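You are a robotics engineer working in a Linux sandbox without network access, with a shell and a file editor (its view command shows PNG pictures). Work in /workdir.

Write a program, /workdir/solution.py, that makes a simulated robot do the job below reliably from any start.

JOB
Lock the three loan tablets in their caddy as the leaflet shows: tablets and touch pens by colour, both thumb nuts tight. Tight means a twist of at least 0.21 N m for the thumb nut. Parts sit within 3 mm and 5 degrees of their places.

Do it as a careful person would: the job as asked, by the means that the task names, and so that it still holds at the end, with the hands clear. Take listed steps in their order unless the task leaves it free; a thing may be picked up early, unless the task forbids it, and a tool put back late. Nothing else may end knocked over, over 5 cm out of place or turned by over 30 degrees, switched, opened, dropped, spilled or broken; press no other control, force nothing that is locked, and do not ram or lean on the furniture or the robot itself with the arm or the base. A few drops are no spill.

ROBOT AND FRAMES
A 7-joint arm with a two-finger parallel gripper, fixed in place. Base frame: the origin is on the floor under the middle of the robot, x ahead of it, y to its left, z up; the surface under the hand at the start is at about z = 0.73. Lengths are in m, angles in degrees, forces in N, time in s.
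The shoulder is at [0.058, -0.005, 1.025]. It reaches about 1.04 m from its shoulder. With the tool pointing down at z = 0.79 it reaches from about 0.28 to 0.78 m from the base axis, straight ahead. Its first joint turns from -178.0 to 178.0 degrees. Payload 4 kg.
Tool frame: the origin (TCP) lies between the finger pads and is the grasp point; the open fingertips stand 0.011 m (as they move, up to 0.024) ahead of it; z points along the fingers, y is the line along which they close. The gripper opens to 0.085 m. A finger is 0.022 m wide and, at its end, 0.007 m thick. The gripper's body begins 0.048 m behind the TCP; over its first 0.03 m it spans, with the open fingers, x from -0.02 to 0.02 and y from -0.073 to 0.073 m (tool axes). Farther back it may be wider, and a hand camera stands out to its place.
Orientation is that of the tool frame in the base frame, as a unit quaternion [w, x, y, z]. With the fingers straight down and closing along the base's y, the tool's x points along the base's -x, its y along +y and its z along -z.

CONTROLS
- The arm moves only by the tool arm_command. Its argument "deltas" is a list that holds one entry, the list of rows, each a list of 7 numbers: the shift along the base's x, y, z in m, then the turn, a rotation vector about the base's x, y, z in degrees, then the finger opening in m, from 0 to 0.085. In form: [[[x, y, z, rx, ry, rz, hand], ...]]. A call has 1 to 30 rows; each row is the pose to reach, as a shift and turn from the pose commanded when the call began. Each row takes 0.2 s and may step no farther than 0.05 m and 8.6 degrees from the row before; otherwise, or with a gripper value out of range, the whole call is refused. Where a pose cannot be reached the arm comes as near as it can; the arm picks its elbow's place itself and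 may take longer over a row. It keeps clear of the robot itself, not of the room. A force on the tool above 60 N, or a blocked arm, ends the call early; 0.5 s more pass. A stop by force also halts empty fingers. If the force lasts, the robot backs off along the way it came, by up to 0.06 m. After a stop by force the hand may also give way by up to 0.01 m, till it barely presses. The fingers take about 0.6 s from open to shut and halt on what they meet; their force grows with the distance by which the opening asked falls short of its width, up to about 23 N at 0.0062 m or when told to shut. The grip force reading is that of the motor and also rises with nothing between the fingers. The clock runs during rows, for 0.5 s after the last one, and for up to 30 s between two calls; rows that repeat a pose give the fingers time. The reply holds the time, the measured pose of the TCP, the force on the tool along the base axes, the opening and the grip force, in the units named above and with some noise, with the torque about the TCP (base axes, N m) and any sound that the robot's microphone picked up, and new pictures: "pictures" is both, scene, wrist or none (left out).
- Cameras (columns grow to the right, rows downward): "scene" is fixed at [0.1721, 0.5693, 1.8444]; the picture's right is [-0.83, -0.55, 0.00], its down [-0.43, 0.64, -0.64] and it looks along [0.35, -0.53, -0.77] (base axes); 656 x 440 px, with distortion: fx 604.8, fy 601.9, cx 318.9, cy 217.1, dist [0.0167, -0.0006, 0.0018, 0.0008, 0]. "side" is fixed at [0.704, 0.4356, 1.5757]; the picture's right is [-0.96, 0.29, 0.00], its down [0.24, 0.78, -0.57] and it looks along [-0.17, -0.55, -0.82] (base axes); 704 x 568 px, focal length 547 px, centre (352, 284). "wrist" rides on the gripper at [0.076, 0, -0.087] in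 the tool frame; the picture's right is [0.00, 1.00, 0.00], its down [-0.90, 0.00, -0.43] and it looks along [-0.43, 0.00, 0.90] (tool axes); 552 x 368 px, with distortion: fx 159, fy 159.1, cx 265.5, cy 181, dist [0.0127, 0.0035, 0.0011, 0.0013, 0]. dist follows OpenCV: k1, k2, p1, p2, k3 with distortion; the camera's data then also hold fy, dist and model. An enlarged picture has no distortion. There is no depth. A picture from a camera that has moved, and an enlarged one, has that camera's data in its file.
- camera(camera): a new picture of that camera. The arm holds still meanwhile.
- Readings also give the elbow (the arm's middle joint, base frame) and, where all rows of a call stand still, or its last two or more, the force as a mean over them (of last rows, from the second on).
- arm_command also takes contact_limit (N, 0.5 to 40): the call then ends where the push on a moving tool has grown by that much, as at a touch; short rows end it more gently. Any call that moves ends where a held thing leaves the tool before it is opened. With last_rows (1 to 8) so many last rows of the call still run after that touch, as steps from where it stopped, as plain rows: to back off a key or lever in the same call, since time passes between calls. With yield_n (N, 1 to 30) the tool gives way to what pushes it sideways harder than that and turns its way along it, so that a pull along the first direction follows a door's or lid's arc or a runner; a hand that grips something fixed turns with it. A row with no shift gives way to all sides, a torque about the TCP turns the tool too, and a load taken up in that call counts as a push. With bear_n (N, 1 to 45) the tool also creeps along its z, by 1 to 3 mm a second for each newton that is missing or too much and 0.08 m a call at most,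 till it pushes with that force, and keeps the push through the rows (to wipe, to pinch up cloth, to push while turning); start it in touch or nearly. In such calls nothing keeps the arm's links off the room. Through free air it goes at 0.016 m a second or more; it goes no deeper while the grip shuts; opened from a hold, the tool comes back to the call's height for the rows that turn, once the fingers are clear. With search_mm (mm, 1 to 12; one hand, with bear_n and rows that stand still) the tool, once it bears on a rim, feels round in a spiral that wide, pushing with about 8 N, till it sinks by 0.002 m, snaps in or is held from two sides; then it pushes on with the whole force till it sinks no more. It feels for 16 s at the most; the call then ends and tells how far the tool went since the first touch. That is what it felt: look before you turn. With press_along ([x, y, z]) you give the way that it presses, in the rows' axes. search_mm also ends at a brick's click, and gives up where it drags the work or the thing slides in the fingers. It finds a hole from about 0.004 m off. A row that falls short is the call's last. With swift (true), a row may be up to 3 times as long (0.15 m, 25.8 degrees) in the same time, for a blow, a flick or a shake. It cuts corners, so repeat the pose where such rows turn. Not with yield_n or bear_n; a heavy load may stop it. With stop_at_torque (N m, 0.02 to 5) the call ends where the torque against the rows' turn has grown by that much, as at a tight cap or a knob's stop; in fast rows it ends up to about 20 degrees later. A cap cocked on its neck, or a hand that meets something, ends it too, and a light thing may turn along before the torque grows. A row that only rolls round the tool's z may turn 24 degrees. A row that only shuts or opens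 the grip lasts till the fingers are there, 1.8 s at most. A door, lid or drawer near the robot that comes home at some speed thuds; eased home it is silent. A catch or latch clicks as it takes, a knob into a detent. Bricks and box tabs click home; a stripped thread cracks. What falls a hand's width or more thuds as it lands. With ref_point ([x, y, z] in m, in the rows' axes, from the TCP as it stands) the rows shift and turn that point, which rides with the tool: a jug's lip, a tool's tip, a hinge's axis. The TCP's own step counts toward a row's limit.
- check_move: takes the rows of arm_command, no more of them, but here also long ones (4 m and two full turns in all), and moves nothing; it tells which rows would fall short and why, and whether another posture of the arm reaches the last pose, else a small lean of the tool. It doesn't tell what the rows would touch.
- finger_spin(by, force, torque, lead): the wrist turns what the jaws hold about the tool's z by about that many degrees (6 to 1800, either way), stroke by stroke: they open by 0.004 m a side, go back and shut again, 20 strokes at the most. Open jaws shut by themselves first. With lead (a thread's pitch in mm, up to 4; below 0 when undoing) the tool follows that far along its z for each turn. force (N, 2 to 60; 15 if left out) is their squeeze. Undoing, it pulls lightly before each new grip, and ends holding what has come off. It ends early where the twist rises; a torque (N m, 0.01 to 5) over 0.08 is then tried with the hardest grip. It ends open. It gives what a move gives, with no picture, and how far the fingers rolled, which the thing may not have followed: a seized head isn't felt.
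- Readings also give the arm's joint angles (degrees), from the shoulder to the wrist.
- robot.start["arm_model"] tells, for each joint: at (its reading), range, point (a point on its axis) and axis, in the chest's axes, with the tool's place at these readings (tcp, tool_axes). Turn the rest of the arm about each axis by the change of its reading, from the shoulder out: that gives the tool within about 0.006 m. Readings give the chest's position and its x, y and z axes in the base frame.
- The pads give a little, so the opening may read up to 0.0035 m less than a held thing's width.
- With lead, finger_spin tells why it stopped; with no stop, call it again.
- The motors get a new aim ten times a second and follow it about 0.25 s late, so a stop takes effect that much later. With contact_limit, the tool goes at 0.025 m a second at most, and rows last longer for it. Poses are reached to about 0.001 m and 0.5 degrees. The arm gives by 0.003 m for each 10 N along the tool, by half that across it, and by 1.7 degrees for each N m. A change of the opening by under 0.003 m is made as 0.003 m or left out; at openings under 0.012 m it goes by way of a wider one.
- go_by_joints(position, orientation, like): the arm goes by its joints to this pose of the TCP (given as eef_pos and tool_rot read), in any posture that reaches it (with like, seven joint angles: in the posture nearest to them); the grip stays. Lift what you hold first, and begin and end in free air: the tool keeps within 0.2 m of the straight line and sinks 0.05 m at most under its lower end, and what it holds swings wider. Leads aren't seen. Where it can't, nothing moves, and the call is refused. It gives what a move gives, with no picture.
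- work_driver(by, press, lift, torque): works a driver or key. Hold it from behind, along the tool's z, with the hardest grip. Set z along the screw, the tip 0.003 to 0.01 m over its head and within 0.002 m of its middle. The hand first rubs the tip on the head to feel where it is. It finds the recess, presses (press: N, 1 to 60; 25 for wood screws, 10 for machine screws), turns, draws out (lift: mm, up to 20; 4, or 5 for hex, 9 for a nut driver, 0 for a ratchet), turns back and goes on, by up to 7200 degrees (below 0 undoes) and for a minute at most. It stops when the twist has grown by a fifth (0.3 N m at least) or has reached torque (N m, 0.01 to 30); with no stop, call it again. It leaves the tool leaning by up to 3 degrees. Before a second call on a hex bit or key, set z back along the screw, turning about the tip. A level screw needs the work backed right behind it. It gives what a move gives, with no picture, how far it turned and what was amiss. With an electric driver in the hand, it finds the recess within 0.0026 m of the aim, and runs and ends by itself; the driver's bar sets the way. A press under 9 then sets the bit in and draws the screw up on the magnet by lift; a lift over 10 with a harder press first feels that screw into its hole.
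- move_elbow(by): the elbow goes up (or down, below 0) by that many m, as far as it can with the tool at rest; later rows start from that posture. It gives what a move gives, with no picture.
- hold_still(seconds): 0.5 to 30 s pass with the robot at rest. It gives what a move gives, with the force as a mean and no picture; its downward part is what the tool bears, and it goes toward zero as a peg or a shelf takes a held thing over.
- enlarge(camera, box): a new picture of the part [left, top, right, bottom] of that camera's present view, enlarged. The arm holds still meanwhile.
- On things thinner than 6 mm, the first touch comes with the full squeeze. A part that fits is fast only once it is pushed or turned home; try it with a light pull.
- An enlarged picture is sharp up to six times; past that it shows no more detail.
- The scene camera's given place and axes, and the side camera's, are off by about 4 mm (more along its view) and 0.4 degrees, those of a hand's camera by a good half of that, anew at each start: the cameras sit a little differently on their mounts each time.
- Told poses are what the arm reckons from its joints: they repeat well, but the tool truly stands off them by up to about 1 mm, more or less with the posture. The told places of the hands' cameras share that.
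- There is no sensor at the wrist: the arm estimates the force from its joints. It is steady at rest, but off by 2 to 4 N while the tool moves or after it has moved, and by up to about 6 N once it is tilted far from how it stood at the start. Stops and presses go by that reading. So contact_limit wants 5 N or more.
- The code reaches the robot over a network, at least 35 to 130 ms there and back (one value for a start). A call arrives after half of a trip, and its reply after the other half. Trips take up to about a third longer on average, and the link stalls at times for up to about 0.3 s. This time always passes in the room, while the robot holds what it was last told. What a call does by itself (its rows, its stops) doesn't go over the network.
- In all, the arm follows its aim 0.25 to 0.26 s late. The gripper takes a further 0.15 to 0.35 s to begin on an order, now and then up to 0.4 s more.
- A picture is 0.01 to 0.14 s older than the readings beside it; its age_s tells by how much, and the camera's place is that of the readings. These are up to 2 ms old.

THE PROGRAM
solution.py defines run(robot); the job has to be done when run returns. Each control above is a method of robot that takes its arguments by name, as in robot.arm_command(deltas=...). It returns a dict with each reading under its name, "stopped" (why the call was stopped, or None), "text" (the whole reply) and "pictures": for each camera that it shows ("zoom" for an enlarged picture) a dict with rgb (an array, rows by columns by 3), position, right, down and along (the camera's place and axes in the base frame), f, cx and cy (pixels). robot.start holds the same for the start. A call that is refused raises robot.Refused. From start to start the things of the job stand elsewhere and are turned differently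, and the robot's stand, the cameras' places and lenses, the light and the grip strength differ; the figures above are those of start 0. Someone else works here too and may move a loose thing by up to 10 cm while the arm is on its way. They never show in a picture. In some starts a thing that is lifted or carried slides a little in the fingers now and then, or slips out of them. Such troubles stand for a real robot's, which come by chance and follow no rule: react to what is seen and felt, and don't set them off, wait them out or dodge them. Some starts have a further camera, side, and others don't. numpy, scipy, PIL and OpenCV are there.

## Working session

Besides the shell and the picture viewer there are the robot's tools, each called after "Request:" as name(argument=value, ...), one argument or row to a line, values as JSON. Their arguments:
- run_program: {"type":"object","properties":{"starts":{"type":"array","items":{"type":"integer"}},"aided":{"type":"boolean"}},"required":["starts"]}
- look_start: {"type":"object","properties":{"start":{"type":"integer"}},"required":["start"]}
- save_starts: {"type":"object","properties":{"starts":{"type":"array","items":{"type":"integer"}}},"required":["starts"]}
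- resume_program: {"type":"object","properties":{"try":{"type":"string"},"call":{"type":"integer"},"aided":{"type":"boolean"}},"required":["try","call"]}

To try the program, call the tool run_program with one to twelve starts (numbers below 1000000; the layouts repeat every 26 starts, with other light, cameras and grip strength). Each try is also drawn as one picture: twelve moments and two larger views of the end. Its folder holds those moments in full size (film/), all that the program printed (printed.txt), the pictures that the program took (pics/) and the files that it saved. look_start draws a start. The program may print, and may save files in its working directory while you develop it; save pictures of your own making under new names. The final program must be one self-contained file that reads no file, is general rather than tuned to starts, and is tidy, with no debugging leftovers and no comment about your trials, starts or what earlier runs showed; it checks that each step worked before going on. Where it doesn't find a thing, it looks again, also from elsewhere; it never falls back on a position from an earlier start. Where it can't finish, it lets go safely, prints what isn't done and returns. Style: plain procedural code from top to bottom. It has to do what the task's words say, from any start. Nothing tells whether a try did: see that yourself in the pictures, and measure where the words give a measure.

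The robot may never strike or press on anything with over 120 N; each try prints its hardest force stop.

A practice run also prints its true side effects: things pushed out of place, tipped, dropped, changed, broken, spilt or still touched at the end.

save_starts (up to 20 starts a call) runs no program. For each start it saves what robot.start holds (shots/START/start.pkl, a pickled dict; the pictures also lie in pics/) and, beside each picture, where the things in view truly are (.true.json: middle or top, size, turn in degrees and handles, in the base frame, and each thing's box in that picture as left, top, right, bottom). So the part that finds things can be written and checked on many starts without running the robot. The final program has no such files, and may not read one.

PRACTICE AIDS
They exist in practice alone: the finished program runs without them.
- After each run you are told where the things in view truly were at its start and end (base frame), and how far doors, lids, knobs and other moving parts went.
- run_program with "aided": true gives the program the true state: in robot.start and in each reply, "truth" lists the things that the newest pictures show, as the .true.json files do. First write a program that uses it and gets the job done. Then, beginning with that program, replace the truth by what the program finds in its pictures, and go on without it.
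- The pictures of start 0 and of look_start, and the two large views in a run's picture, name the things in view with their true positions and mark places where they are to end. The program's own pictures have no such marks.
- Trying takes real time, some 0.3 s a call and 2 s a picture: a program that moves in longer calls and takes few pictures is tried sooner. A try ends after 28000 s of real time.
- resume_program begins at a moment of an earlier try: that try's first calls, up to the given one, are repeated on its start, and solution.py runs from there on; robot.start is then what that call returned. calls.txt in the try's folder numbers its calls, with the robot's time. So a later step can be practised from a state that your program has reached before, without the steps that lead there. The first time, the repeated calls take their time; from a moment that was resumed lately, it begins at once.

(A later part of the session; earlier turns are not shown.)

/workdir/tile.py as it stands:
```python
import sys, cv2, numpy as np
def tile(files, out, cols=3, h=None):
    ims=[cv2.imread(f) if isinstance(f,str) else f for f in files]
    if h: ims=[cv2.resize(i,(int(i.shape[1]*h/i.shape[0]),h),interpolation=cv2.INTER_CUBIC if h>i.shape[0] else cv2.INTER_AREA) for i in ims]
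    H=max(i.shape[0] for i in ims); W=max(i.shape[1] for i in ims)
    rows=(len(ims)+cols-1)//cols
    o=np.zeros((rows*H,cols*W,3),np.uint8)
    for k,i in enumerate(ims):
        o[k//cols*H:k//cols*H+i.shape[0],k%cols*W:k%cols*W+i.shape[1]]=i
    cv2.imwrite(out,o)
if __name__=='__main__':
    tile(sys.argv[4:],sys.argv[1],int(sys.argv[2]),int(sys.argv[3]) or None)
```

```bash
cd /workdir; cat src/g_steps.py src/h_run.py
```

```text
# ---------------------------------------------------------------------------------- choosing a grip

def grip_poses(kind, tilt, depth, offset, lean):
    """The tool in a part's frame as it takes the part, and once the part has lined up with the pads."""
    sine = np.sin(np.radians(tilt))
    anchor = -0.012 * sine          # the point of the fingertip's edge that is over the offset
    height = kind.size[2] - depth + PAD * abs(sine) + anchor * sine + kind.opening / 2 * abs(np.sin(np.radians(lean)))
    return [pose(offset, 0, height) @ tool_down(0, tilt, roll) @ pose(-anchor, 0, -FINGERTIP) for roll in (lean, 0)]


def ease(kind, frame, hold, rise, solids):
    """Rates a grip on a part that is to rise straight up from a pose.

    The rating is the room round the gripper in mm, up to 4, less a little for an awkward arm."""
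    low, high = frame @ hold, raised(frame @ hold, rise)
    joints = posture(low)
    if joints is None or posture(high) is None:
        return -np.inf
    top = lifted(high, body(kind, hold))
    lean = norm(turn_between(high, top))
    if posture(top) is None:
        return -np.inf
    tools = [low] + [blend(high, top, share) for share in (0.15, 0.3, 0.5) if lean > 1]
    room_left = clearance(np.vstack([apply(tool, gripper_points(kind.opening)) for tool in tools]), solids)
    return 1000 * min(room_left, 0.004) - (joints[6] / 170) ** 2 - max(0, 20 - joints[5]) / 50 - lean / 30


def near(solids, frame):
    return [solid for solid in solids if clearance(raised(frame, 0.05)[None, :3, 3], [solid]) < 0.22]


def ease_in_caddy(part, turn, hold, solids):
    sweep = (0, -30, -60) if part.kind is NUT else (0,)
    return min(ease(part.kind, world.base @ part.seat @ pose(yaw=turn + more), hold, part.kind.entry + 0.012, solids) for more in sweep)


def choose_grip(part):
    """The grip that has most room both where the part stands and in the caddy."""
    kind = part.kind
    at_start, at_seat = (near(surroundings(part), frame) for frame in (part.pose, world.base @ part.seat))

    def cost(choice):
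        tilt, depth, offset, lean = choice
        return 0.015 * abs(tilt) + 3 * (1 - depth / kind.depths[0]) ** 2 + 60 * (kind.depths[0] - depth) + 35 * abs(offset) + 0.05 * abs(lean)

    best = Record(rating=-np.inf, ease=-np.inf)
    for choice in sorted(product((0, 8, -8, 16, -16, 24, 32, 40), kind.depths, kind.offsets, kind.leans), key=cost):
        if best.rating > 4 - cost(choice):
            break
        taking, hold = grip_poses(kind, *choice)
        starts = {turn: ease(kind, part.pose @ pose(yaw=turn), taking, DRAW_OUT, at_start) for turn in kind.turns}
        if max(starts.values()) - cost(choice) <= best.rating:
            continue
        seats = {turn: ease_in_caddy(part, turn, hold, at_seat) for turn in kind.turns}
        if kind is TABLET or part.seated:
            start = seat = max(kind.turns, key=lambda turn: min(starts[turn], seats[turn]))
        else:
            start, seat = max(starts, key=starts.get), max(seats, key=seats.get)
        least = min(starts[start], seats[seat])
        if least - cost(choice) > best.rating:
            best = Record(rating=least - cost(choice), ease=least, choice=choice, start=start, seat=seat, taking=taking, hold=hold)
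    if best.ease < 0.1:
        raise Setback("there is no room or reach to grip it")
    return best


# ------------------------------------------------------------------------------ taking and fitting

def holding(kind):
    return abs(world.gap - kind.size[1]) < 0.003


def carry_to(frame):
    """The pose of the tool that puts the held part into a pose."""
    return frame @ world.hold


def height_over(frame):
    """How far the held part is above a pose."""
    return world.tool[2, 3] - carry_to(frame)[2, 3]


def seat_of(part):
    """The pose that the held part is to have in the caddy."""
    return world.base @ part.seat @ pose(yaw=world.grip.seat)


def close_on(frame, tool):
    """Shuts the fingers on a part, and notes by how much the tool has missed its pose in the part's frame."""
    world.hold = shifted(world.grip.hold, (inv(frame) @ world.tool - tool)[:3, 3] * [1, 0, 1])
    set_fingers(0.0)


def grasp(part):
    """Grips a part after a last look between the fingers."""
    kind, grip = part.kind, choose_grip(part)
    rise = grip.choice[1] + 0.014
    world.opening, world.grip = kind.opening, grip
    travel(raised(part.pose @ pose(yaw=grip.start) @ grip.taking, rise))
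    view = take_view(top_of(kind, part.pose))
    found = fit_part(view, part, part.pose, blockers(view, part), 0.003, 0 if kind is DIVIDER else 0.004)
    if found.share > 0.55:
        part.pose = found.pose
    elif found.share < 0.3 and not part.seated:
        raise Setback("it is no longer where it was")
    frame = part.pose @ pose(yaw=grip.start)
    move(raised(frame @ grip.taking, rise - 0.008), 0.005)
    move(frame @ grip.taking, 0.004, contact_limit=8)
    close_on(frame, grip.taking)
    if world.gap < kind.size[1] - 0.003:
        raise Setback("the fingers shut on nothing")
    world.held = part


def lift(part):
    """Draws the held part up.  Leaning jaws are first centred on it, so that it does not jam in its slot."""
    _, depth, _, lean = world.grip.choice
    aside = 0.6 * depth * np.tan(np.radians(lean)) * (part.kind in PLATES)
    frame = part.pose @ pose(yaw=world.grip.start)
    stopped = glide(lambda share: raised(frame @ pose(0, aside * min(1, 6 * share)) @ world.grip.taking, share * DRAW_OUT), 0.005)
    if stopped or not holding(part.kind):
        raise Setback(f"it did not come up flat between the fingers ({stopped})")
    move(lifted(world.aim, body()), 0.02)


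def let_go():
    """Opens the fingers a little and draws them straight up."""
    kind, world.held = world.held.kind, None
    set_fingers(kind.opening)
    move(raised(world.aim, kind.depths[0] + 0.01), 0.01)
    move(lifted(world.aim, body()))


def push(poses, **options):
    """Takes the held part through poses until it meets something; tells whether it did."""
    stopped = send([carry_to(frame) for frame in poses], **options)
    if not holding(world.held.kind):
        raise Setback("it has left the fingers")
    return bool(stopped)


def lower(frame, step):
    """Lowers the held part towards a pose until it meets something; how far above the pose it then is."""
    glide(arc(world.aim, carry_to(frame)), step, contact_limit=8)
    if not holding(world.held.kind):
        raise Setback("it has left the fingers")
    return height_over(frame)


def wiggle_down(start, depth, across, along=0.0):
    """Lowers the held part from a pose by some depth, wiggling it so that it finds its opening."""
    phases = np.arange(1, 31) * np.pi / 3
    swell = np.minimum(1, np.minimum(phases, phases[-1] - phases) / np.pi)
    return not push([raised(start @ pose(size * along * np.cos(phase), size * across * np.sin(phase)), -depth * phase / phases[-1])
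                     for phase, size in zip(phases, swell)], contact_limit=12)


def slot_in(kind, seat):
    """Puts one corner of the held plate into its slot, draws it against the slot's end and lowers the rest."""
    half, slope = kind.size[0] / 2, np.degrees(0.0056 / kind.size[0])

    def cornered(depth, shift, share=1.0):
        return seat @ pose(shift - half, 0, SLOT_DEPTH - depth, pitch=-share * slope) @ pose(half)

    stations = [cornered(0.0035, 0.002), cornered(0.0035, -0.0022), cornered(0.011, -0.0018), cornered(0.013, 0, 0)]
    move(carry_to(cornered(-0.016, 0.002)), 0.004)
    if lower(cornered(-0.002, 0.002), 0.002) > 0.002 or not wiggle_down(cornered(-0.002, 0.002), 0.0055, 0.002):
        return
    if not push([blend(start, end, share) for start, end in zip(stations, stations[1:]) for share in np.linspace(0, 1, 8)[1:]], contact_limit=12):
        lower(seat, 0.002)


def square_up(part):
    """Stands the held plate on the caddy beside its slot, grips it anew and sees where its end is."""
    seat = seat_of(part)
    stand = raised(shifted(seat, world.base[:3, 1] * (0.009 if part.seat[1, 3] <= 0 else -0.009)), SLOT_DEPTH)
    move(carry_to(raised(seat, SLOT_DEPTH + 0.022)), 0.004)
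    move(carry_to(raised(stand, 0.022)), 0.004)
    lower(stand, 0.002)
    stand = stand @ pose((inv(stand) @ world.tool @ inv(world.hold))[0, 3])
    set_fingers(part.kind.opening)
    move(stand @ world.grip.hold, 0.003)
    close_on(stand, world.grip.hold)
    if not holding(part.kind):
        raise Setback("it has left the fingers")
    frame = world.tool @ inv(world.hold)
    view = take_view(top_of(part.kind, frame)[2:], 0.02)
    found = fit(view, plate_end(part.kind, part.colour or "light", seen_from(view, frame), 1)[0], frame, (0.01, 0, 0, 0, 0, 0), reach=0.007)
    if found.support > 0.7:
        world.hold = inv(found.pose) @ world.tool
    move(raised(world.aim, 0.016), 0.004)


def insert_plate(part):
    for shift in (0, 0, 0, 0.002, -0.002):
        slot_in(part.kind, seat_of(part) @ pose(shift))
        if height_over(seat_of(part)) < part.kind.slack:
            return
        square_up(part)
        if not track_base(0.0015):
            break
    raise Setback("it does not go into its slot")


def work_down(frame, entry):
    """Lowers the held part into a pose, wiggling it into its opening and past any ledge on the way."""
    move(carry_to(raised(frame, entry + 0.016)), 0.004)
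    left = entry + 0.002 + lower(raised(frame, entry + 0.002), 0.002)
    for _ in range(2):
        if left > 0.001 and wiggle_down(raised(frame, left), min(0.006, left), 0.0015, 0.0015):
            left = lower(frame, 0.003)
    for _ in range(4):
        if world.held.kind in (SLEEVE, BAR) and world.held.kind.slack < height_over(frame) < entry - 0.005:
            push([world.aim @ inv(world.hold)] * 3, search_mm=2, bear_n=6, press_along=[0, 0, -1])
    return height_over(frame)


def insert_peg(part):
    """Lowers a pen into its hole or a part over its post, trying along the pads where it lands on the rim."""
    kind = part.kind
    bottom = THREAD if kind is NUT else 0
    for shift in (0, 0.002, -0.002, 0.004, -0.004, 0.006, -0.006, 0.008, -0.008)[:9 if kind is PEN else 3]:
        if work_down(seat_of(part) @ pose(shift, 0, bottom), kind.entry - bottom) < kind.slack:
            return
    raise Setback("it does not go in")


def insert(part):
    """Brings the held part over its place and lowers it in."""
    for _ in range(2):
        travel(carry_to(raised(seat_of(part), part.kind.entry + 0.018)))
        if track_base(0.0015):
            break
        find_base()
        if ease_in_caddy(part, world.grip.seat, world.hold, surroundings(part)) < 0.1:
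            put_back(part)
            raise Setback("the base has been moved to where this grip does not do")
    (insert_plate if part.kind in PLATES else insert_peg)(part)
    part.seated, part.rise = True, np.clip(height_over(seat_of(part)), 0, THREAD) if part.kind is NUT else 0


def put_back(part):
    """Puts the held part down where it was taken from."""
    frame = part.pose @ pose(yaw=world.grip.start)
    travel(carry_to(raised(frame, DRAW_OUT + 0.01)))
    if part.kind.name in LOOSE_PATCHES:
        lower(frame, 0.002)
    else:
        work_down(frame, 0.026)
    let_go()


# -------------------------------------------------------------------------------- tightening a nut

def stroke_of(part):
    """The angles between which the tool has room and reach to turn round the nut's post."""
    seat, ends = world.base @ part.seat, []
    solids = near(surroundings(part), seat)
    for way in (5, -5):
        angle = world.grip.seat
        while abs(angle - world.grip.seat) < 80 and ease(NUT, seat @ pose(yaw=angle + way), world.hold, THREAD, solids) > 0.1:
            angle += way
        ends.append(angle)
    return ends


def angle_round(seat, near_angle):
    """How the tool is turned round a post."""
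    return near_angle + wrap(heading(inv(seat) @ world.aim @ inv(world.hold)) - near_angle)


def turn_round(seat, angle, height, **options):
    """Turns the tool round a post to an angle, as it goes to a height above the nut's seat.

    Tells whether the twist stopped it."""
    start = np.array([(world.aim - carry_to(seat))[2, 3], angle_round(seat, angle)])

    def path(share):
        rise, turn = start + share * ([height, angle] - start)
        return carry_to(seat @ pose(z=rise, yaw=turn))

    stopped = glide(path, 0.03, **options)
    if stopped and "torque" not in stopped:
        raise Setback(f"the hand was stopped as it turned ({stopped})")
    if norm((world.tool @ inv(world.hold) - seat)[:2, 3]) > 0.004:
        raise Setback("the post is no longer where it was")
    return bool(stopped)


def pads_slip(seat, start):
    """Turns the nut in small steps.  If it stays behind, the pads ride over its corners and the fingers part."""
    gaps = [world.gap]
    for step in range(6, 43, 6):
        turn_round(seat, start - step, 0)
        gaps.append(world.gap)
    return (gaps - np.minimum.accumulate(gaps)).max() > 0.00055


def screw_down(part):
    """Turns the held nut down its post stroke by stroke.

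    It is tight when it bears the twist, and again right at the start of the next stroke, or when it holds
    against the slipping pads of the hardest grip, which takes more.  The twist reads the worse the more the
    tool is tilted, so the limit is raised whenever it is reached by a nut that still has to be running free."""
    seat, (start, end) = world.base @ part.seat, stroke_of(part)
    limit, borne, slipping = TIGHT + 0.4 * abs(world.hold[2, 0]), False, False
    while part.rise > -0.005:
        angle = angle_round(seat, end)
        resisted = turn_round(seat, end, max(0, part.rise - PITCH * (angle - end) / 360), stop_at_torque=limit)
        stroke = angle - angle_round(seat, end)
        part.rise -= PITCH * max(stroke, 15) / 360
        if slipping or borne and resisted and stroke < 20:
            part.tight = True
            return
        borne = resisted and part.rise < 0.002
        if resisted and not borne:
            limit += 0.1
        set_fingers(NUT.opening)
        turn_round(seat, start, max(0, part.rise))
        set_fingers(0.0)
        if not holding(NUT):
            raise Setback("it is no longer on its post")
        slipping = part.rise < 0 and not resisted and pads_slip(seat, start)
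    raise Setback("it does not come tight")


# ------------------------------------------------------------------------------------------ the job

def parts_of(kind):
    return [part for part in world.parts if part.kind is kind]


def name_of(part):
    return f"{part.colour} {part.kind.name}" if part.colour else part.kind.name


def is_done(part):
    """Whether a part sits upright in its seat, as it was last seen, and tight if it is a nut."""
    if not part.seated or part.kind is NUT:
        return part.tight
    return norm((part.pose - world.base @ part.seat)[:2, 3]) < 0.0045


def recover(part):
    """Gets the hand free and clear after a setback.  A plate or pen that is still held stays in the hand."""
    send([world.aim] * 3)
    if world.held is not None and (part.seated or not holding(part.kind)):
        let_go()
    elif world.held is None and world.opening < part.kind.opening:
        set_fingers(part.kind.opening)
    move(raised(world.aim, max(0, min(0.05, CLEAR - apply(world.aim, body())[:, 2].min()))), 0.005)
    move(lifted(world.aim, body()), 0.02)
    if world.held is not None and part.kind.name in LOOSE_PATCHES:
        put_back(part)
    if world.held is None:
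        straighten_arm()


def locate_neighbours(part):
    """Finds the other loose parts that are not known yet, so that the hand can keep clear of them."""
    for other in world.parts:
        if other.kind.name in LOOSE_PATCHES and other.pose is None and other is not part:
            with suppress(Setback):
                locate(other)


def install(part):
    """Sees to it that a part sits in its seat, whatever it takes from where the part is now."""
    trouble = None
    for _ in range(7):
        try:
            if trouble is not None:
                recover(part)
            trouble = None
            if world.held is None:
                if part.kind.name in LOOSE_PATCHES and not part.seated:
                    locate_neighbours(part)
                locate(part)
                if is_done(part):
                    return
                grasp(part)
                if not part.seated:
                    lift(part)
                elif part.kind is not NUT:
                    lower(seat_of(part), 0.002)
            if not part.seated:
                insert(part)
            if part.kind is NUT:
                screw_down(part)
            let_go()
        except (Setback, world.robot.Refused) as setback:
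            trouble = setback
            print(f"{name_of(part)}: {setback}")
    raise Setback(f"{name_of(part)}: {trouble or 'it does not stay upright'}")


def list_parts():
    """The parts in the leaflet's order, each with its seat in the caddy's frame."""
    bar_height = POST_SHOULDER + SLEEVE.size[2]
    seats = [(DIVIDER, None, pose(0, row, -SLOT_DEPTH)) for row in DIVIDER_ROWS]
    seats += [(TABLET, colour, pose(0, row, -SLOT_DEPTH)) for colour, row in COLOUR_ROWS.items()]
    seats += [(PEN, colour, pose(PEN_HOLES, row, -SLOT_DEPTH)) for colour, row in COLOUR_ROWS.items()]
    seats += [(SLEEVE, None, pose(0, row, POST_SHOULDER)) for row in POST_ROWS]
    seats += [(BAR, None, pose(z=bar_height, yaw=90))]
    seats += [(NUT, None, pose(0, row, bar_height + BAR.size[2])) for row in POST_ROWS]
    return [Record(kind=kind, colour=colour, seat=seat, pose=None, seated=False, tight=False, rise=THREAD * (kind is NUT))
            for kind, colour, seat in seats]


def begin(robot):
    picture = robot.camera(camera="wrist")["pictures"]["wrist"]
    note(robot.start)
    world.robot, world.aim, world.opening = robot, world.tool, WIDE
    world.camera_bias = (told_camera(picture) @ inv(CAMERA_MOUNT) - world.tool)[:3, 3]
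    world.lens, world.picture_size = lens_of(picture), np.shape(picture["rgb"])[1::-1]
    world.eye, world.table, world.views = CAMERA_MOUNT, TABLE, []
    world.rack = world.base = world.held = world.hold = world.grip = None
    world.parts = list_parts()


def prepare():
    """Finds the base and the rack and how the hand camera sits."""
    for attempt in range(3):
        try:
            straighten_arm()
            find_base()
            calibrate()
            return find_rack()
        except (Setback, world.robot.Refused) as setback:
            if attempt == 2:
                raise
            print(f"Looking again, as {setback}")


def run(robot):
    begin(robot)
    try:
        prepare()
        upright = parts_of(DIVIDER) + parts_of(TABLET) + parts_of(PEN)
        for part in upright:
            install(part)
        for part in parts_of(TABLET):
            install(part)
        for part in world.parts[len(upright):]:
            install(part)
        for part in parts_of(PEN):
            install(part)
        print("Done: the tablets are locked in their caddy.")
    except (Setback, robot.Refused) as setback:
        print("Not done:", setback)
```

```bash
cd /workdir; cat dev.py; echo -----; cat xdrop.py; echo -----; cat rs.py; echo ----; cat sub.py; echo ----; cat lv.py; echo ----; cat ev.sh; cat build.sh; ls runs | tail -30
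```

```text
# ---- development logging (not part of the final program)
import pickle, time, traceback
np.set_printoptions(precision=1, suppress=True, linewidth=200)
LOG = []
TRACK = 1
OUT = open('dev.txt', 'w')
def say(*a):
    OUT.write('%6.1f ' % getattr(world, 'clock', 0) + ' '.join(str(x) for x in a) + '\n'); OUT.flush()
def dif(a, b):
    d = inv(b) @ a; return np.r_[d[:3, 3] * 1000, np.degrees(np.arctan2(d[1, 0], d[0, 0]))]
NAMES = {'divider': 'divider', 'tablet': 'loan tablet', 'touch pen': 'touch pen', 'sleeve': 'spacer sleeve', 'lock bar': 'lock bar', 'thumb nut': 'thumb nut'}
def true_off(kind, frame):
    c = apply(frame, (0, 0, kind.size[2] / 2))
    ts = [t for t in world.truth or [] if t['name'] == NAMES[kind.name]]
    world.off = np.zeros(4)
    if not ts: return ''
    t = min(ts, key=lambda t: norm(t['centre'] - c))
    world.off = np.r_[(t['centre'] - c) @ frame[:3, :3] * 1000, t['tilt'] - np.degrees(np.arccos(min(1, frame[2, 2])))]
    return 'TRUE %s tilt %s' % ((t['centre'] - c) @ frame[:3, :3] * 1000, t['tilt'])
class Spy:
    def __init__(self, robot): self.robot, self.start, self.Refused, self.n = robot, robot.start, robot.Refused, 0
    def __getattr__(self, name):
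        def call(**kw):
            r = getattr(self.robot, name)(**kw); self.n += 1
            if 'clock' in r: world.clock = r['clock']; world.reply = r
            if r.get('truth') and name in ('enlarge', 'camera'): world.truth = r['truth']
            if 'heard' in r.get('text', ''): say('   SOUND #%d' % self.n, [l for l in r['text'].split('\n') if 'heard' in l])
            if TRACK and r.get('truth') and getattr(world, 'held', None) is not None and not world.held.seated and name == 'arm_command':
                c = r
                world.truth = c['truth']; note(r)
                text = true_off(world.held.kind, world.tool @ inv(world.hold)); now = world.off
                if TRACK > 1 or norm(now - getattr(world, 'was', 0 * now)) > 1.9:
                    say('      SLID #%d' % self.n, world.held.kind.name, [f.name for f in traceback.extract_stack() if f.name not in ('outer', 'call', 'send', 'glide')][-3:], 'z %.0f' % (1000 * world.tool[2, 3]), text, r['ft_force'], r['finger_gap'])
                    world.was = now
            if getattr(world, 'held', None) is None: world.was = np.zeros(4)
            if name == 'enlarge': world.pic = r['pictures']['zoom']
            if r.get('stopped') or 'search_mm' in kw:
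                say('   #%d' % self.n, name, [l for l in r['text'].split('\n') if not l.startswith(('clock', 'eef', 'tool_rot', 'ft_', 'finger_', 'joint', 'elbow', 'chest', 'truth'))][:4])
            return r
        return call
def spy(name, after=None, before=None):
    inner = globals()[name]
    def outer(*a, **k):
        if before: before(*a, **k)
        t = time.process_time()
        r = inner(*a, **k)
        world.took = time.process_time() - t
        if after: after(r, *a, **k)
        return r
    globals()[name] = outer
def _view(v, box):
    v.n = len(LOG); v.rgb = world.pic['rgb']
    stack = [f.name for f in traceback.extract_stack() if f.name not in ('outer', '_view', 'take_view', 'base_view', 'run', '<genexpr>', '<module>')]
    LOG.append(dict(tag='/'.join(stack[-2:]), rgb=world.pic['rgb'], lens=v.lens, tool=v.tool, eye=world.eye.copy(), gap=world.gap, truth=world.truth, call=world.robot.n, fits=[],
                    base=None if world.base is None else world.base.copy(), rack=world.rack, table=world.table, hold=world.hold, held=None if world.held is None else [p is world.held for p in world.parts].index(True),
                    parts=[(p.pose, p.seated) for p in world.parts]))
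spy('enlarged_view', _view)
def _fit(r, view, outline, frame, spread, solids=(), reach=0):
    LOG[view.n]['fits'].append((r.share, outline.astype(np.float32), r.pose, None if r.edges is None else (r.edges.pixels.astype(np.float32), misfit(r.edges, r.pose).astype(np.float32))))
    LOG[view.n]['fits'] = sorted(LOG[view.n]['fits'], key=lambda f: -f[0])[:4]
spy('fit', _fit)
spy('fit_base', lambda r, view, base, *a: say('   v%d base' % view.n, dif(r.pose, base), '%.2f' % r.share) if len(a) == 1 else None)
def _part(r, view, part, frame, solids, *a):
    kind = part.kind
    if solids: say('   v%d' % view.n, kind.name, dif(r.pose, frame), '%.2f' % r.share, true_off(kind, r.pose))
spy('fit_part', _part)
def _cal(r):
    e = inv(CAMERA_MOUNT) @ world.eye; f = norm(e[:3, 2])
    say('calibrated', e[:3, 3] * 1000, np.round(Rotation.from_matrix(e[:3, :3] / [1, 1, f]).as_rotvec(degrees=True), 2).tolist(), 'f %.2f%% table %.1f' % (100 * f - 100, 1000 * (world.table - TABLE)), 'cpu %.1f' % world.took)
spy('calibrate', _cal)
spy('find_base', lambda r: say('base', world.base[:3, 3] * 1000, round(heading(world.base), 1), 'cpu %.1f' % world.took))
spy('find_rack', lambda r: say('rack', world.rack[:3, 3] * 1000, round(heading(world.rack), 1), 'cpu %.1f' % world.took))
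spy('spot_rack', lambda r, view: say('   v%d spot rack' % view.n, r is not None))
spy('spot_base', lambda r, view: say('   v%d spot base %.2f' % (view.n, r.share)))
spy('spot_loose', lambda r, view, part: say('   v%d spot' % view.n, part.kind.name, [(round(float(f.share), 2), (f.pose[:2, 3] * 1000).astype(int).tolist()) for f in r[:4]]))
spy('choose_grip', lambda g, part: say('  grip', g.choice, g.start, g.seat, 'ease %.1f cpu %.1f' % (g.ease, world.took)))
spy('install', before=lambda part: say('INSTALL', part.kind.name, part.colour, part.seat[:2, 3] * 1000, 'call', world.robot.n))
spy('grasp', lambda r, part: say('  taken gap', world.gap, 'hold', (world.hold - world.grip.hold)[:3, 3] * 1000, 'F', world.reply['finger_force'], 'call', world.robot.n))
spy('lower', lambda r, frame, step: say('   lowered, left %.1f' % (1000 * r), (inv(frame) @ world.tool @ inv(world.hold))[:2, 3] * 1000, 'F', world.reply['ft_force'], 'call', world.robot.n))
def _base(r, *a):
    if world.held is not None: say('   held', true_off(world.held.kind, world.tool @ inv(world.hold)), 'q', world.joints)
spy('track_base', _base)
spy('slot_in', lambda r, kind, seat: say('  slot_in', r, 'left %.1f' % (1000 * height_over(seat))))
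spy('wiggle_down', lambda r, start, depth, *a: say('   wiggled, left %.1f' % (1000 * (world.tool[2, 3] - carry_to(start)[2, 3] + depth)), r, world.reply['ft_force']))
spy('square_up', lambda r, part: say('  SQUARED', (world.hold - world.grip.hold)[:3, 3] * 1000, true_off(part.kind, world.tool @ inv(world.hold))))
spy('pads_slip', lambda r, seat, *a: say('  SLIP', r))
def nut_truth(seat):
    T = world.reply.get('truth')
    if not T: return ''
    n = [t for t in T if t['name'] == 'thumb nut' and norm(t['centre'] - seat[:3, 3]) < 0.03]; b = [t for t in T if t['name'] == 'caddy base']
    return 'nut %s base %s' % ([(t['yaw'], t['centre'][2]) for t in n], [(t['centre'][:2], t['yaw']) for t in b])
spy('stroke_of', lambda r, part: say('  stroke', r))
spy('turn_round', lambda r, seat, angle, height, **k: say('   turned to %.0f h %.1f' % (angle_round(seat, angle), 1000 * height), 'FIRED' if r else '-', round(float(k.get('stop_at_torque', 0)), 2), world.reply['ft_force'], world.gap, nut_truth(seat), 'q', np.round(world.joints).astype(int).tolist()) if world.opening == 0 else say('   back to %.0f' % angle_round(seat, angle), (inv(seat) @ world.tool @ inv(world.hold))[:3, 3] * 1000, world.reply['ft_force'], nut_truth(seat), 'q', np.round(world.joints).astype(int).tolist(), world.reply['elbow']))
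def stroke_end(): return getattr(world, 'ends', (0, 999))[1]
spy('stroke_of', lambda r, part: setattr(world, 'ends', r))
def _letgo():
    world.last = world.held
    world.truth = world.reply.get('truth')
    if world.held.seated: say('   before release', true_off(world.held.kind, world.base @ world.held.seat))
def _letgone(r):
    world.truth = world.reply.get('truth')
    if world.last.seated: say('   after release', true_off(world.last.kind, world.base @ world.last.seat))
spy('let_go', _letgone, _letgo)
spy('put_back', before=lambda part: say('  PUT BACK'))
_print = print
def print(*a): say('PRINT', *a); _print(*a)
_run = run
def run(robot):
    world.truth = robot.start.get('truth')
    try: _run(Spy(robot))
    except Exception: print(traceback.format_exc()[-900:])
    say('END'); pickle.dump(LOG, open('log.pkl', 'wb'))
-----
def stray_views(point):
    for dx, dy in ((0, 0), (0, 0.17), (0, -0.17), (-0.17, 0)):
        look_at(point + world.rack[:3, :3] @ [dx, dy, 0], height=1.08)
        yield take_view(corners(pose(*point[:2], world.table), (0.36, 0.36, 0.1)), 0.0)
def drop(part, when):
    inner = send; state = Record(t=0.0)
    def send2(poses, **options):
        rows = [[*(frame - world.aim)[:3, 3], *turn_between(world.aim, frame), part.kind.size[1] + 0.004 if state.t + 0.2 * k > when else 0.0] for k, frame in enumerate(poses)]
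        state.t += 0.2 * len(rows) + 0.6
        if rows[-1][-1] > 0 and not hasattr(state, 'z'): state.z = [f[2, 3] for f, r in zip(poses, rows) if r[-1] > 0][0]
        reply = note(world.robot.arm_command(deltas=[np.array(rows).tolist()], **options))
        world.aim = world.tool if reply['stopped'] else blend(poses[-1], world.tool, 0.5)
        return reply['stopped']
    locate(part); grasp(part); z0 = world.tool[2, 3]
    globals()['send'] = send2
    try:
        lift(part); send2([world.aim] * 10)
    except Setback as e: pass
    globals()['send'] = inner
    world.held = None; set_fingers(part.kind.opening); move(lifted(raised(world.aim, 0.03), body()))
    say('DROPPED call', world.robot.n)
    home = part.pose; part.pose = None; first = len(LOG)
    list(stray_views(home[:3, 3]))
    T = [t for l in LOG[first:] for t in l['truth'] if t['name'] == NAMES[part.kind.name]]
    known = [apply(place_of(p), (0, 0, p.kind.size[2] / 2)) for p in parts_of(part.kind) if place_of(p) is not None]
    T = [t for t in T if all(norm(t['centre'] - k) > 0.006 for k in known)]
    t = min(T, key=lambda t: norm(t['centre'] - home[:3, 3])) if T else None
    print('DROP', name_of(part), [p is part for p in world.parts].index(True), 'h %.0f' % (1000 * (state.z - z0)), 'views', first, 'home', (inv(world.rack) @ home)[:2, 3] * 1000,
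          *(('at', apply(inv(world.rack), t['centre']) * 1000, 'yaw %.0f' % wrap(t['yaw'] - heading(world.rack) + 90), 'tilt', t['tilt']) if t else ()))
def _run(robot):
    begin(robot); prepare()
    rng = np.random.default_rng(int(abs(np.sum(robot.start['pictures']['wrist']['rgb'][::7, ::7].astype(int)))))
    k = rng.integers(7)
    order = parts_of(DIVIDER) + parts_of(TABLET)
    for part in order[:k]: install(part)
    drop(order[k], rng.uniform(2.0, 6.5))
    for part in (parts_of(PEN)[rng.integers(3)], parts_of(SLEEVE)[0], parts_of(NUT)[0]):
        try:
            if part.kind is SLEEVE: locate_neighbours(part)
            drop(part, rng.uniform(2.0, 6.5))
        except Setback as e:
            print(name_of(part), e); world.held = None; recover(part)
-----

# ---- resuming from a logged state (development only)
def resume_state(robot, folder, call):
    begin(robot)
    entry = [l for l in pickle.load(open('/workdir/runs/%s/log.pkl' % folder, 'rb')) if l['call'] <= call][-1]
    world.eye, world.base, world.rack, world.table = [entry[k] for k in ('eye', 'base', 'rack', 'table')]
    for p, (ps, st) in zip(world.parts, entry['parts']): p.pose, p.seated = ps, st
    world.truth = entry['truth']
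----
import re
def sub(f,a,b):
    f=f if '/' in f or f.endswith('.py') else [g for g in __import__('glob').glob('/workdir/src/%s_*.py'%f)][0]
    s=open(f).read(); assert s.count(a)==1,(f,a,s.count(a)); open(f,'w').write(s.replace(a,b))
def func(f,name,new):
    """replaces a top-level function"""
    f=f if '/' in f or f.endswith('.py') else [g for g in __import__('glob').glob('/workdir/src/%s_*.py'%f)][0]
    s=open(f).read(); m=re.search(r'^def %s\(.*?(?=^(?:def |# ---|@|[A-Z_]+ = )|\Z)'%name,s,re.S|re.M); assert m,name
    open(f,'w').write(s[:m.start()]+(new.strip('\n')+'\n\n\n' if new.strip() else '')+s[m.end():])
----
"""lv.py RUN view[,view..] [cols] [height] [nofit]: shows logged views with their best fit"""
from off import *
def logged(d):
    if not d.startswith('runs'): d=glob.glob('runs/%03d_start%s'%(int(d.split(':')[0]),d.split(':')[1] if ':' in d else '*'))[0]
    return pickle.load(open(d+'/log.pkl','rb'))
def restore(l):
    reset(); world.eye,world.gap,world.base,world.rack,world.table,world.hold=[l[k] for k in ('eye','gap','base','rack','table','hold')]
    for p,(ps,st) in zip(world.parts,l['parts']): p.pose,p.seated=ps,st
    world.held=None if l['held'] is None else world.parts[l['held']]
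    return Record(light=cv2.GaussianBlur((l['rgb'].astype(np.float32)/255)**2.2,(0,0),.8),rgb=l['rgb'],lens=l['lens'],tool=l['tool'])
def show(l,n,fits=True):
    v=restore(l); im=cv2.resize(v.rgb[:,:,::-1],None,fx=2,fy=2,interpolation=cv2.INTER_CUBIC)
    if fits and l['fits']:
        s,o,f,e=l['fits'][0]; draw(v,o,f,col=(255,128,0),im=im)
        if e is not None:
            for q,m in zip(*e): cv2.circle(im,(int((2*q[0]+.5)*8),int((2*q[1]+.5)*8)),8,(0,255,0) if abs(m)<.0005 else (0,0,255),-1,cv2.LINE_AA,3)
    cv2.putText(im,'%s %s %s'%(n,l['tag'],'%.2f'%l['fits'][0][0] if l['fits'] else ''),(5,30),0,1,(0,255,255),2)
    return im
if __name__=='__main__':
    ims=[]
    for spec in sys.argv[1].split('+'):
        r,ns=spec.split('/'); L=logged(r)
        for n in ns.split(','):
            for k in (range(int(n.split('-')[0]),int(n.split('-')[1])+1) if '-' in n else [int(n)]): ims.append(show(L[k],k,len(sys.argv)<5))
    tile(ims,'pics/t.png',int(sys.argv[2]) if len(sys.argv)>2 else 3,int(sys.argv[3]) if len(sys.argv)>3 else 400)
----
#!/bin/sh
# big events of a run: sh ev.sh 033
for d in runs/$1_start*; do echo "== ${d##*start} $(grep -m1 'taken gap' $d/dev.txt | sed 's/.*F /F /')"; python3 - $d <<'PY'
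import re,sys
for l in open(sys.argv[1]+'/dev.txt'):
    if 'PRINT' in l or 'SOUND' in l or 'PUT' in l: print(l.strip()[:130])
    elif 'SLID' in l and 'square_up' not in l:
        m=re.search(r'TRUE \[([^\]]*)\]',l)
        if m and max(abs(float(x)) for x in m.group(1).split())>8: print(l.strip()[:170])
PY
done
#!/bin/sh
# build.sh [extra files]: joins src/*.py (and dev files) into solution.py
cd /workdir && cat src/[a-z]_*.py "$@" > solution.py && python3 -m py_compile solution.py && wc -l solution.py
033_start32
033_start34
033_start35
033_start37
033_start38
033_start39
033_start40
033_start42
033_start43
033_start45
034_start32
035_start10
035_start22
035_start3
035_start39
035_start40
036_start39
037_start10
038_start0
038_start1
038_start11
038_start12
038_start13
038_start2
038_start4
038_start5
038_start6
038_start7
038_start8
038_start9
```

```bash
cd /workdir; for s in 5 12 8 11; do echo == $s; tail -25 runs/038_start$s/dev.txt | cut -c1-220; done
```

```text
== 5
 644.7   grip (0, 0.0115, 0, 0) 90 15 ease 3.8 cpu 0.1
 654.5    v74 thumb nut [ 0.4 -1.3  0.   0. ] 0.93 TRUE [-0.1  0.9  0.3] tilt 0
 657.7 PRINT thumb nut the arm fell short of its pose
 664.9 PRINT ^^^^^^^
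  File "solution.py", line 640, in move
    raise Setback("the arm fell short of its pose")
<run_path>.Setback: the arm fell short of its pose

During handling of the above exception, another exception occurred:

Traceback (most recent call last):
  File "solution.py", line 1503, in run
    try: _run(Spy(robot))
         ~~~~^^^^^^^^^^^^
  File "solution.py", line 1547, in _run
    print(name_of(part), e); world.held = None; recover(part)
                                                ~~~~~~~^^^^^^
  File "solution.py", line 1290, in recover
    move(raised(world.aim, max(0, min(0.05, CLEAR - apply(world.aim, body())[:, 2].min()))), 0.005)
    ~~~~^^^^^^^^^^^^^^^^^^^^^^^^^^^^^^^^^^^^^^^^^^^^^^^^^^^^^^^^^^^^^^^^^^^^^^^^^^^^^^^^^^^^^^^^^^^
  File "solution.py", line 640, in move
    raise Setback("the arm fell short of its pose")
<run_path>.Setback: the arm fell short of its pose

 664.9 END
== 12
 536.2    v61 thumb nut [-0.2 -0.1  0.   0. ] 1.00 TRUE [ 0.4  0.  -0.6] tilt 0
 536.2   grip (0, 0.0115, 0, 0) 15 0 ease 4.0 cpu 0.0
 543.0 PRINT thumb nut the arm fell short of its pose
 550.1 PRINT ^^^^^^^
  File "solution.py", line 640, in move
    raise Setback("the arm fell short of its pose")
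<run_path>.Setback: the arm fell short of its pose

During handling of the above exception, another exception occurred:

Traceback (most recent call last):
  File "solution.py", line 1503, in run
    try: _run(Spy(robot))
         ~~~~^^^^^^^^^^^^
  File "solution.py", line 1547, in _run
    print(name_of(part), e); world.held = None; recover(part)
                                                ~~~~~~~^^^^^^
  File "solution.py", line 1290, in recover
    move(raised(world.aim, max(0, min(0.05, CLEAR - apply(world.aim, body())[:, 2].min()))), 0.005)
    ~~~~^^^^^^^^^^^^^^^^^^^^^^^^^^^^^^^^^^^^^^^^^^^^^^^^^^^^^^^^^^^^^^^^^^^^^^^^^^^^^^^^^^^^^^^^^^^
  File "solution.py", line 640, in move
    raise Setback("the arm fell short of its pose")
<run_path>.Setback: the arm fell short of its pose

 550.1 END
== 8
 108.2    SOUND #48 ['heard: thud']
 108.2       SLID #48 touch pen ['lift', 'move', 'send2'] z 1028 TRUE [ -35.1    8.8 -186.4] tilt 8 [-0.5, -1.3, 1.1] 0.0127
 113.7 DROPPED call 51
 127.7 PRINT DROP pink touch pen 7 h 127 views 16 home [ 64.7 215.8] at [ 60.7 288.1   6.7] yaw -92 tilt 90
 127.7    v0 spot sleeve [(0.8, [452, 150]), (0.67, [549, 310]), (0.37, [468, 345]), (0.34, [501, 337])]
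 132.2    v20 sleeve [-0.8  0.3  0.   0. ] 0.83 TRUE [ 0.1 -0.2 -0.3] tilt 0
 132.2    v0 spot lock bar [(0.98, [626, -47]), (0.98, [626, -47]), (0.15, [588, -49]), (0.13, [664, -47])]
 136.7    v21 lock bar [-0.7  1.   0.  -0.1] 0.96 TRUE [-0.1  0.4 -0.3] tilt 0
 136.7    v0 spot thumb nut [(1.0, [590, 31]), (0.85, [537, 38]), (0.5, [811, 143]), (0.42, [714, 380])]
 139.2    v22 thumb nut [ 0.5 -0.6  0.   0. ] 1.00 TRUE [-0.5 -0.1 -0.3] tilt 0
 139.2    v0 spot thumb nut [(0.85, [537, 38]), (0.5, [811, 143]), (0.42, [714, 380]), (0.0, [1181, 35])]
 141.1    v23 thumb nut [-0.5 -0.4  0.   0. ] 1.00 TRUE [ 0.5 -0.6 -0.3] tilt 0
 141.1    v0 spot sleeve [(0.67, [549, 310]), (0.37, [468, 345]), (0.34, [501, 337]), (0.31, [603, -342])]
 146.1    v24 sleeve [0.3 1.1 0.  0. ] 0.91 TRUE [-0.5 -0.1 -0.3] tilt 0
 146.1   grip (0, 0.022, 0, 0) 30 330 ease 4.0 cpu 0.0
 151.4    v25 sleeve [-0.1 -0.1  0.   0. ] 0.85 TRUE [-0.4  0.  -0.3] tilt 0
 158.1   taken gap 0.0173 hold [-0.2  0.  -0.3] F 26.0 call 75
 165.0    SOUND #77 ['heard: thud']
 165.0       SLID #77 sleeve ['lift', 'move', 'send2'] z 958 TRUE [  -2.5    0.2 -191.2] tilt 0 [-0.6, -0.3, 1.6] 0.0224
 170.5 DROPPED call 80
 183.9 PRINT DROP sleeve 10 h 182 views 26 home [-105.9  195.2] at [-107.3  194.2   17.7] yaw -112 tilt 0
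 188.8    v30 thumb nut [0.2 0.2 0.  0. ] 1.00 TRUE [-0.7 -0.3 -0.3] tilt 0
 188.8   grip (0, 0.0115, 0, 0) 90 0 ease 3.7 cpu 0.1
 198.6 PRINT thumb nut the arm fell short of its pose
 214.9 END
== 11
 330.1    v0 spot thumb nut [(1.0, [672, 58]), (0.4, [753, 273])]
 333.1    v37 thumb nut [0.5 0.1 0.  0. ] 1.00 TRUE [-0.3 -0.5 -0.8] tilt 0
 333.1    v0 spot thumb nut [(0.4, [753, 273])]
 338.9    v38 spot thumb nut []
 343.2    v39 spot thumb nut [(0.24, [752, 273])]
 351.4    v40 spot thumb nut [(0.0, [516, 120]), (0.0, [520, 142]), (0.0, [708, 400])]
 362.8    v41 spot thumb nut []
 367.3    v42 spot thumb nut [(0.95, [357, 34]), (0.0, [771, 52]), (0.0, [737, 54]), (0.0, [703, 56])]
 371.1    v43 thumb nut [-0.1 -0.5  0.   0. ] 1.00 TRUE [-0.1 -0.3 -0.8] tilt 0
 371.1    v42 spot sleeve [(0.81, [365, -47]), (0.31, [186, -108]), (0.29, [537, -317]), (0.29, [488, -271])]
 374.0    v44 sleeve [ 0. -1.  0.  0.] 0.83 TRUE [-0.8 -0.2 -0.8] tilt 0
 374.0   grip (0, 0.022, 0, 0) 345 345 ease 3.9 cpu 0.0
 379.5    v45 sleeve [ 0.4 -0.3  0.   0. ] 0.99 TRUE [-1.1  0.1 -0.8] tilt 0
 386.2   taken gap 0.0175 hold [0.2 0.  0.6] F 27.1 call 163
 393.2       SLID #165 sleeve ['lift', 'move', 'send2'] z 959 TRUE [  -1.2    0.2 -191.2] tilt 0 [-0.5, 0.8, -1.0] 0.0224
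 398.6 DROPPED call 168
 411.6 PRINT sleeve the arm fell short of its pose
 427.9    v49 thumb nut [-0.1 -0.2  0.   0. ] 1.00 TRUE [-0.2 -0.3 -0.8] tilt 0
 427.9   grip (0, 0.0115, 0, 0) 0 15 ease 4.0 cpu 0.0
 433.5    v50 thumb nut [0.3 0.3 0.  0. ] 1.00 TRUE [-0.5 -0.5 -0.8] tilt 0
 439.4   taken gap 0.03 hold [ 0.3  0.  -0. ] F 27.0 call 191
 446.4       SLID #193 thumb nut ['lift', 'move', 'send2'] z 947 TRUE [  10.2   36.2 -191.3] tilt 180 [0.3, 0.6, -1.2] 0.0341
 452.0 DROPPED call 196
 465.4 PRINT DROP thumb nut 13 h 52 views 51 home [  68.4 -157.3] at [  77.8 -119.8    6.2] yaw 48 tilt 180
 465.4 END
```

```bash
cd /workdir; ls runs/038_start12 runs/038_start12/film; tail -14 runs/038_start12/calls.txt | cut -c1-400; tail -20 runs/038_start12/dev.txt | head -3; cat runs/038_start12/printed.txt | cut -c1-200 | head; cat off.py | head -40
```

```text
runs/038_start12:
calls.txt
dev.txt
film
film.png
log.pkl
pics
printed.txt
solution.py

runs/038_start12/film:
00_0s.png
01_27s.png
02_56s.png
03_85s.png
04_116s.png
05_149s.png
06_181s.png
07_234s.png
08_291s.png
09_364s.png
10_456s.png
11_550s.png
220 525.9 s arm_command
221 526.0 s enlarge
222 530.4 s arm_command
223 530.5 s enlarge
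224 534.3 s arm_command
225 534.4 s enlarge
226 536.2 s arm_command
227 536.3 s enlarge
228 538.2 s arm_command
229 541.9 s arm_command
230 543.0 s arm_command
231 544.3 s arm_command
232 548.7 s arm_command
233 550.1 s arm_command
    raise Setback("the arm fell short of its pose")
<run_path>.Setback: the arm fell short of its pose

DROP teal tablet 5 h 35 views 35 home [ -0.  -32.6] at [  1.6 -32.6  72.4] yaw 0 tilt 0
DROP pink touch pen 7 h 94 views 41 home [ 64.8 204.1] at [ 57.5 197.4  62.4] yaw -11 tilt 13
DROP sleeve 10 h 188 views 57 home [ 118.8 -154.5] at [ 116.6 -155.6   17.4] yaw -38 tilt 0
thumb nut the arm fell short of its pose
^^^^^^^
  File "solution.py", line 640, in move
    raise Setback("the arm fell short of its pose")
<run_path>.Setback: the arm fell short of its pose

During handling of the above exception, another exception occurred:
import pickle,glob,sys,time
exec(''.join(open(f).read() for f in sorted(glob.glob('/workdir/src/[a-z]_*.py'))))
from tile import tile
np.set_printoptions(precision=2,suppress=True,linewidth=200)
def dif(a,b):
    d=inv(b)@a; return np.r_[d[:3,3]*1000,np.degrees(np.arctan2(d[1,0],d[0,0]))]
def truth_frames(T):
    g=lambda n:[t for t in T if t['name']==n]
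    b=g('caddy base')[0]; tb=pose(*b['centre'][:2],.756,b['yaw']+90)@pose(.014)
    tabs=g('loan tablet'); tr=pose(*np.mean([t['centre'] for t in tabs],0)[:2],.73,(tabs[0]['yaw']+180)%180-90)
    return g,tb,tr
def reset():
    world.eye=CAMERA_MOUNT.copy(); world.table=TABLE; world.rack=world.base=world.held=world.hold=None; world.parts=list_parts(); world.gap=world.opening=WIDE
def load(d):
    L=pickle.load(open(d+'/log.pkl','rb')); T=L[0]['truth']; reset()
    w=L[0]['pics']['wrist']; world.camera_bias=(told_camera(w)@inv(CAMERA_MOUNT))[:3,3]-L[0]['r']['eef_pos']
    V={}
    for l in L[1:]:
        v=as_view(l['pic']); v.rgb=l['pic']['rgb']; V.setdefault(l['tag'],[]).append(v)
    return (V,*truth_frames(T))
def draw(v,outline,frame,solids=(),k=2,col=(0,255,0),im=None):
    if im is None: im=cv2.resize(v.rgb[:,:,::-1],None,fx=k,fy=k,interpolation=cv2.INTER_CUBIC)
    P=apply(frame,outline[:,:3]); s=in_sight(v,P,solids)
    for q,o in zip(project(v,P),s):
        if abs(q).max()<3000: cv2.circle(im,(int((k*q[0]+(k-1)/2)*8),int((k*q[1]+(k-1)/2)*8)),7,col if o else (0,0,255),-1,cv2.LINE_AA,3)
    return im
```

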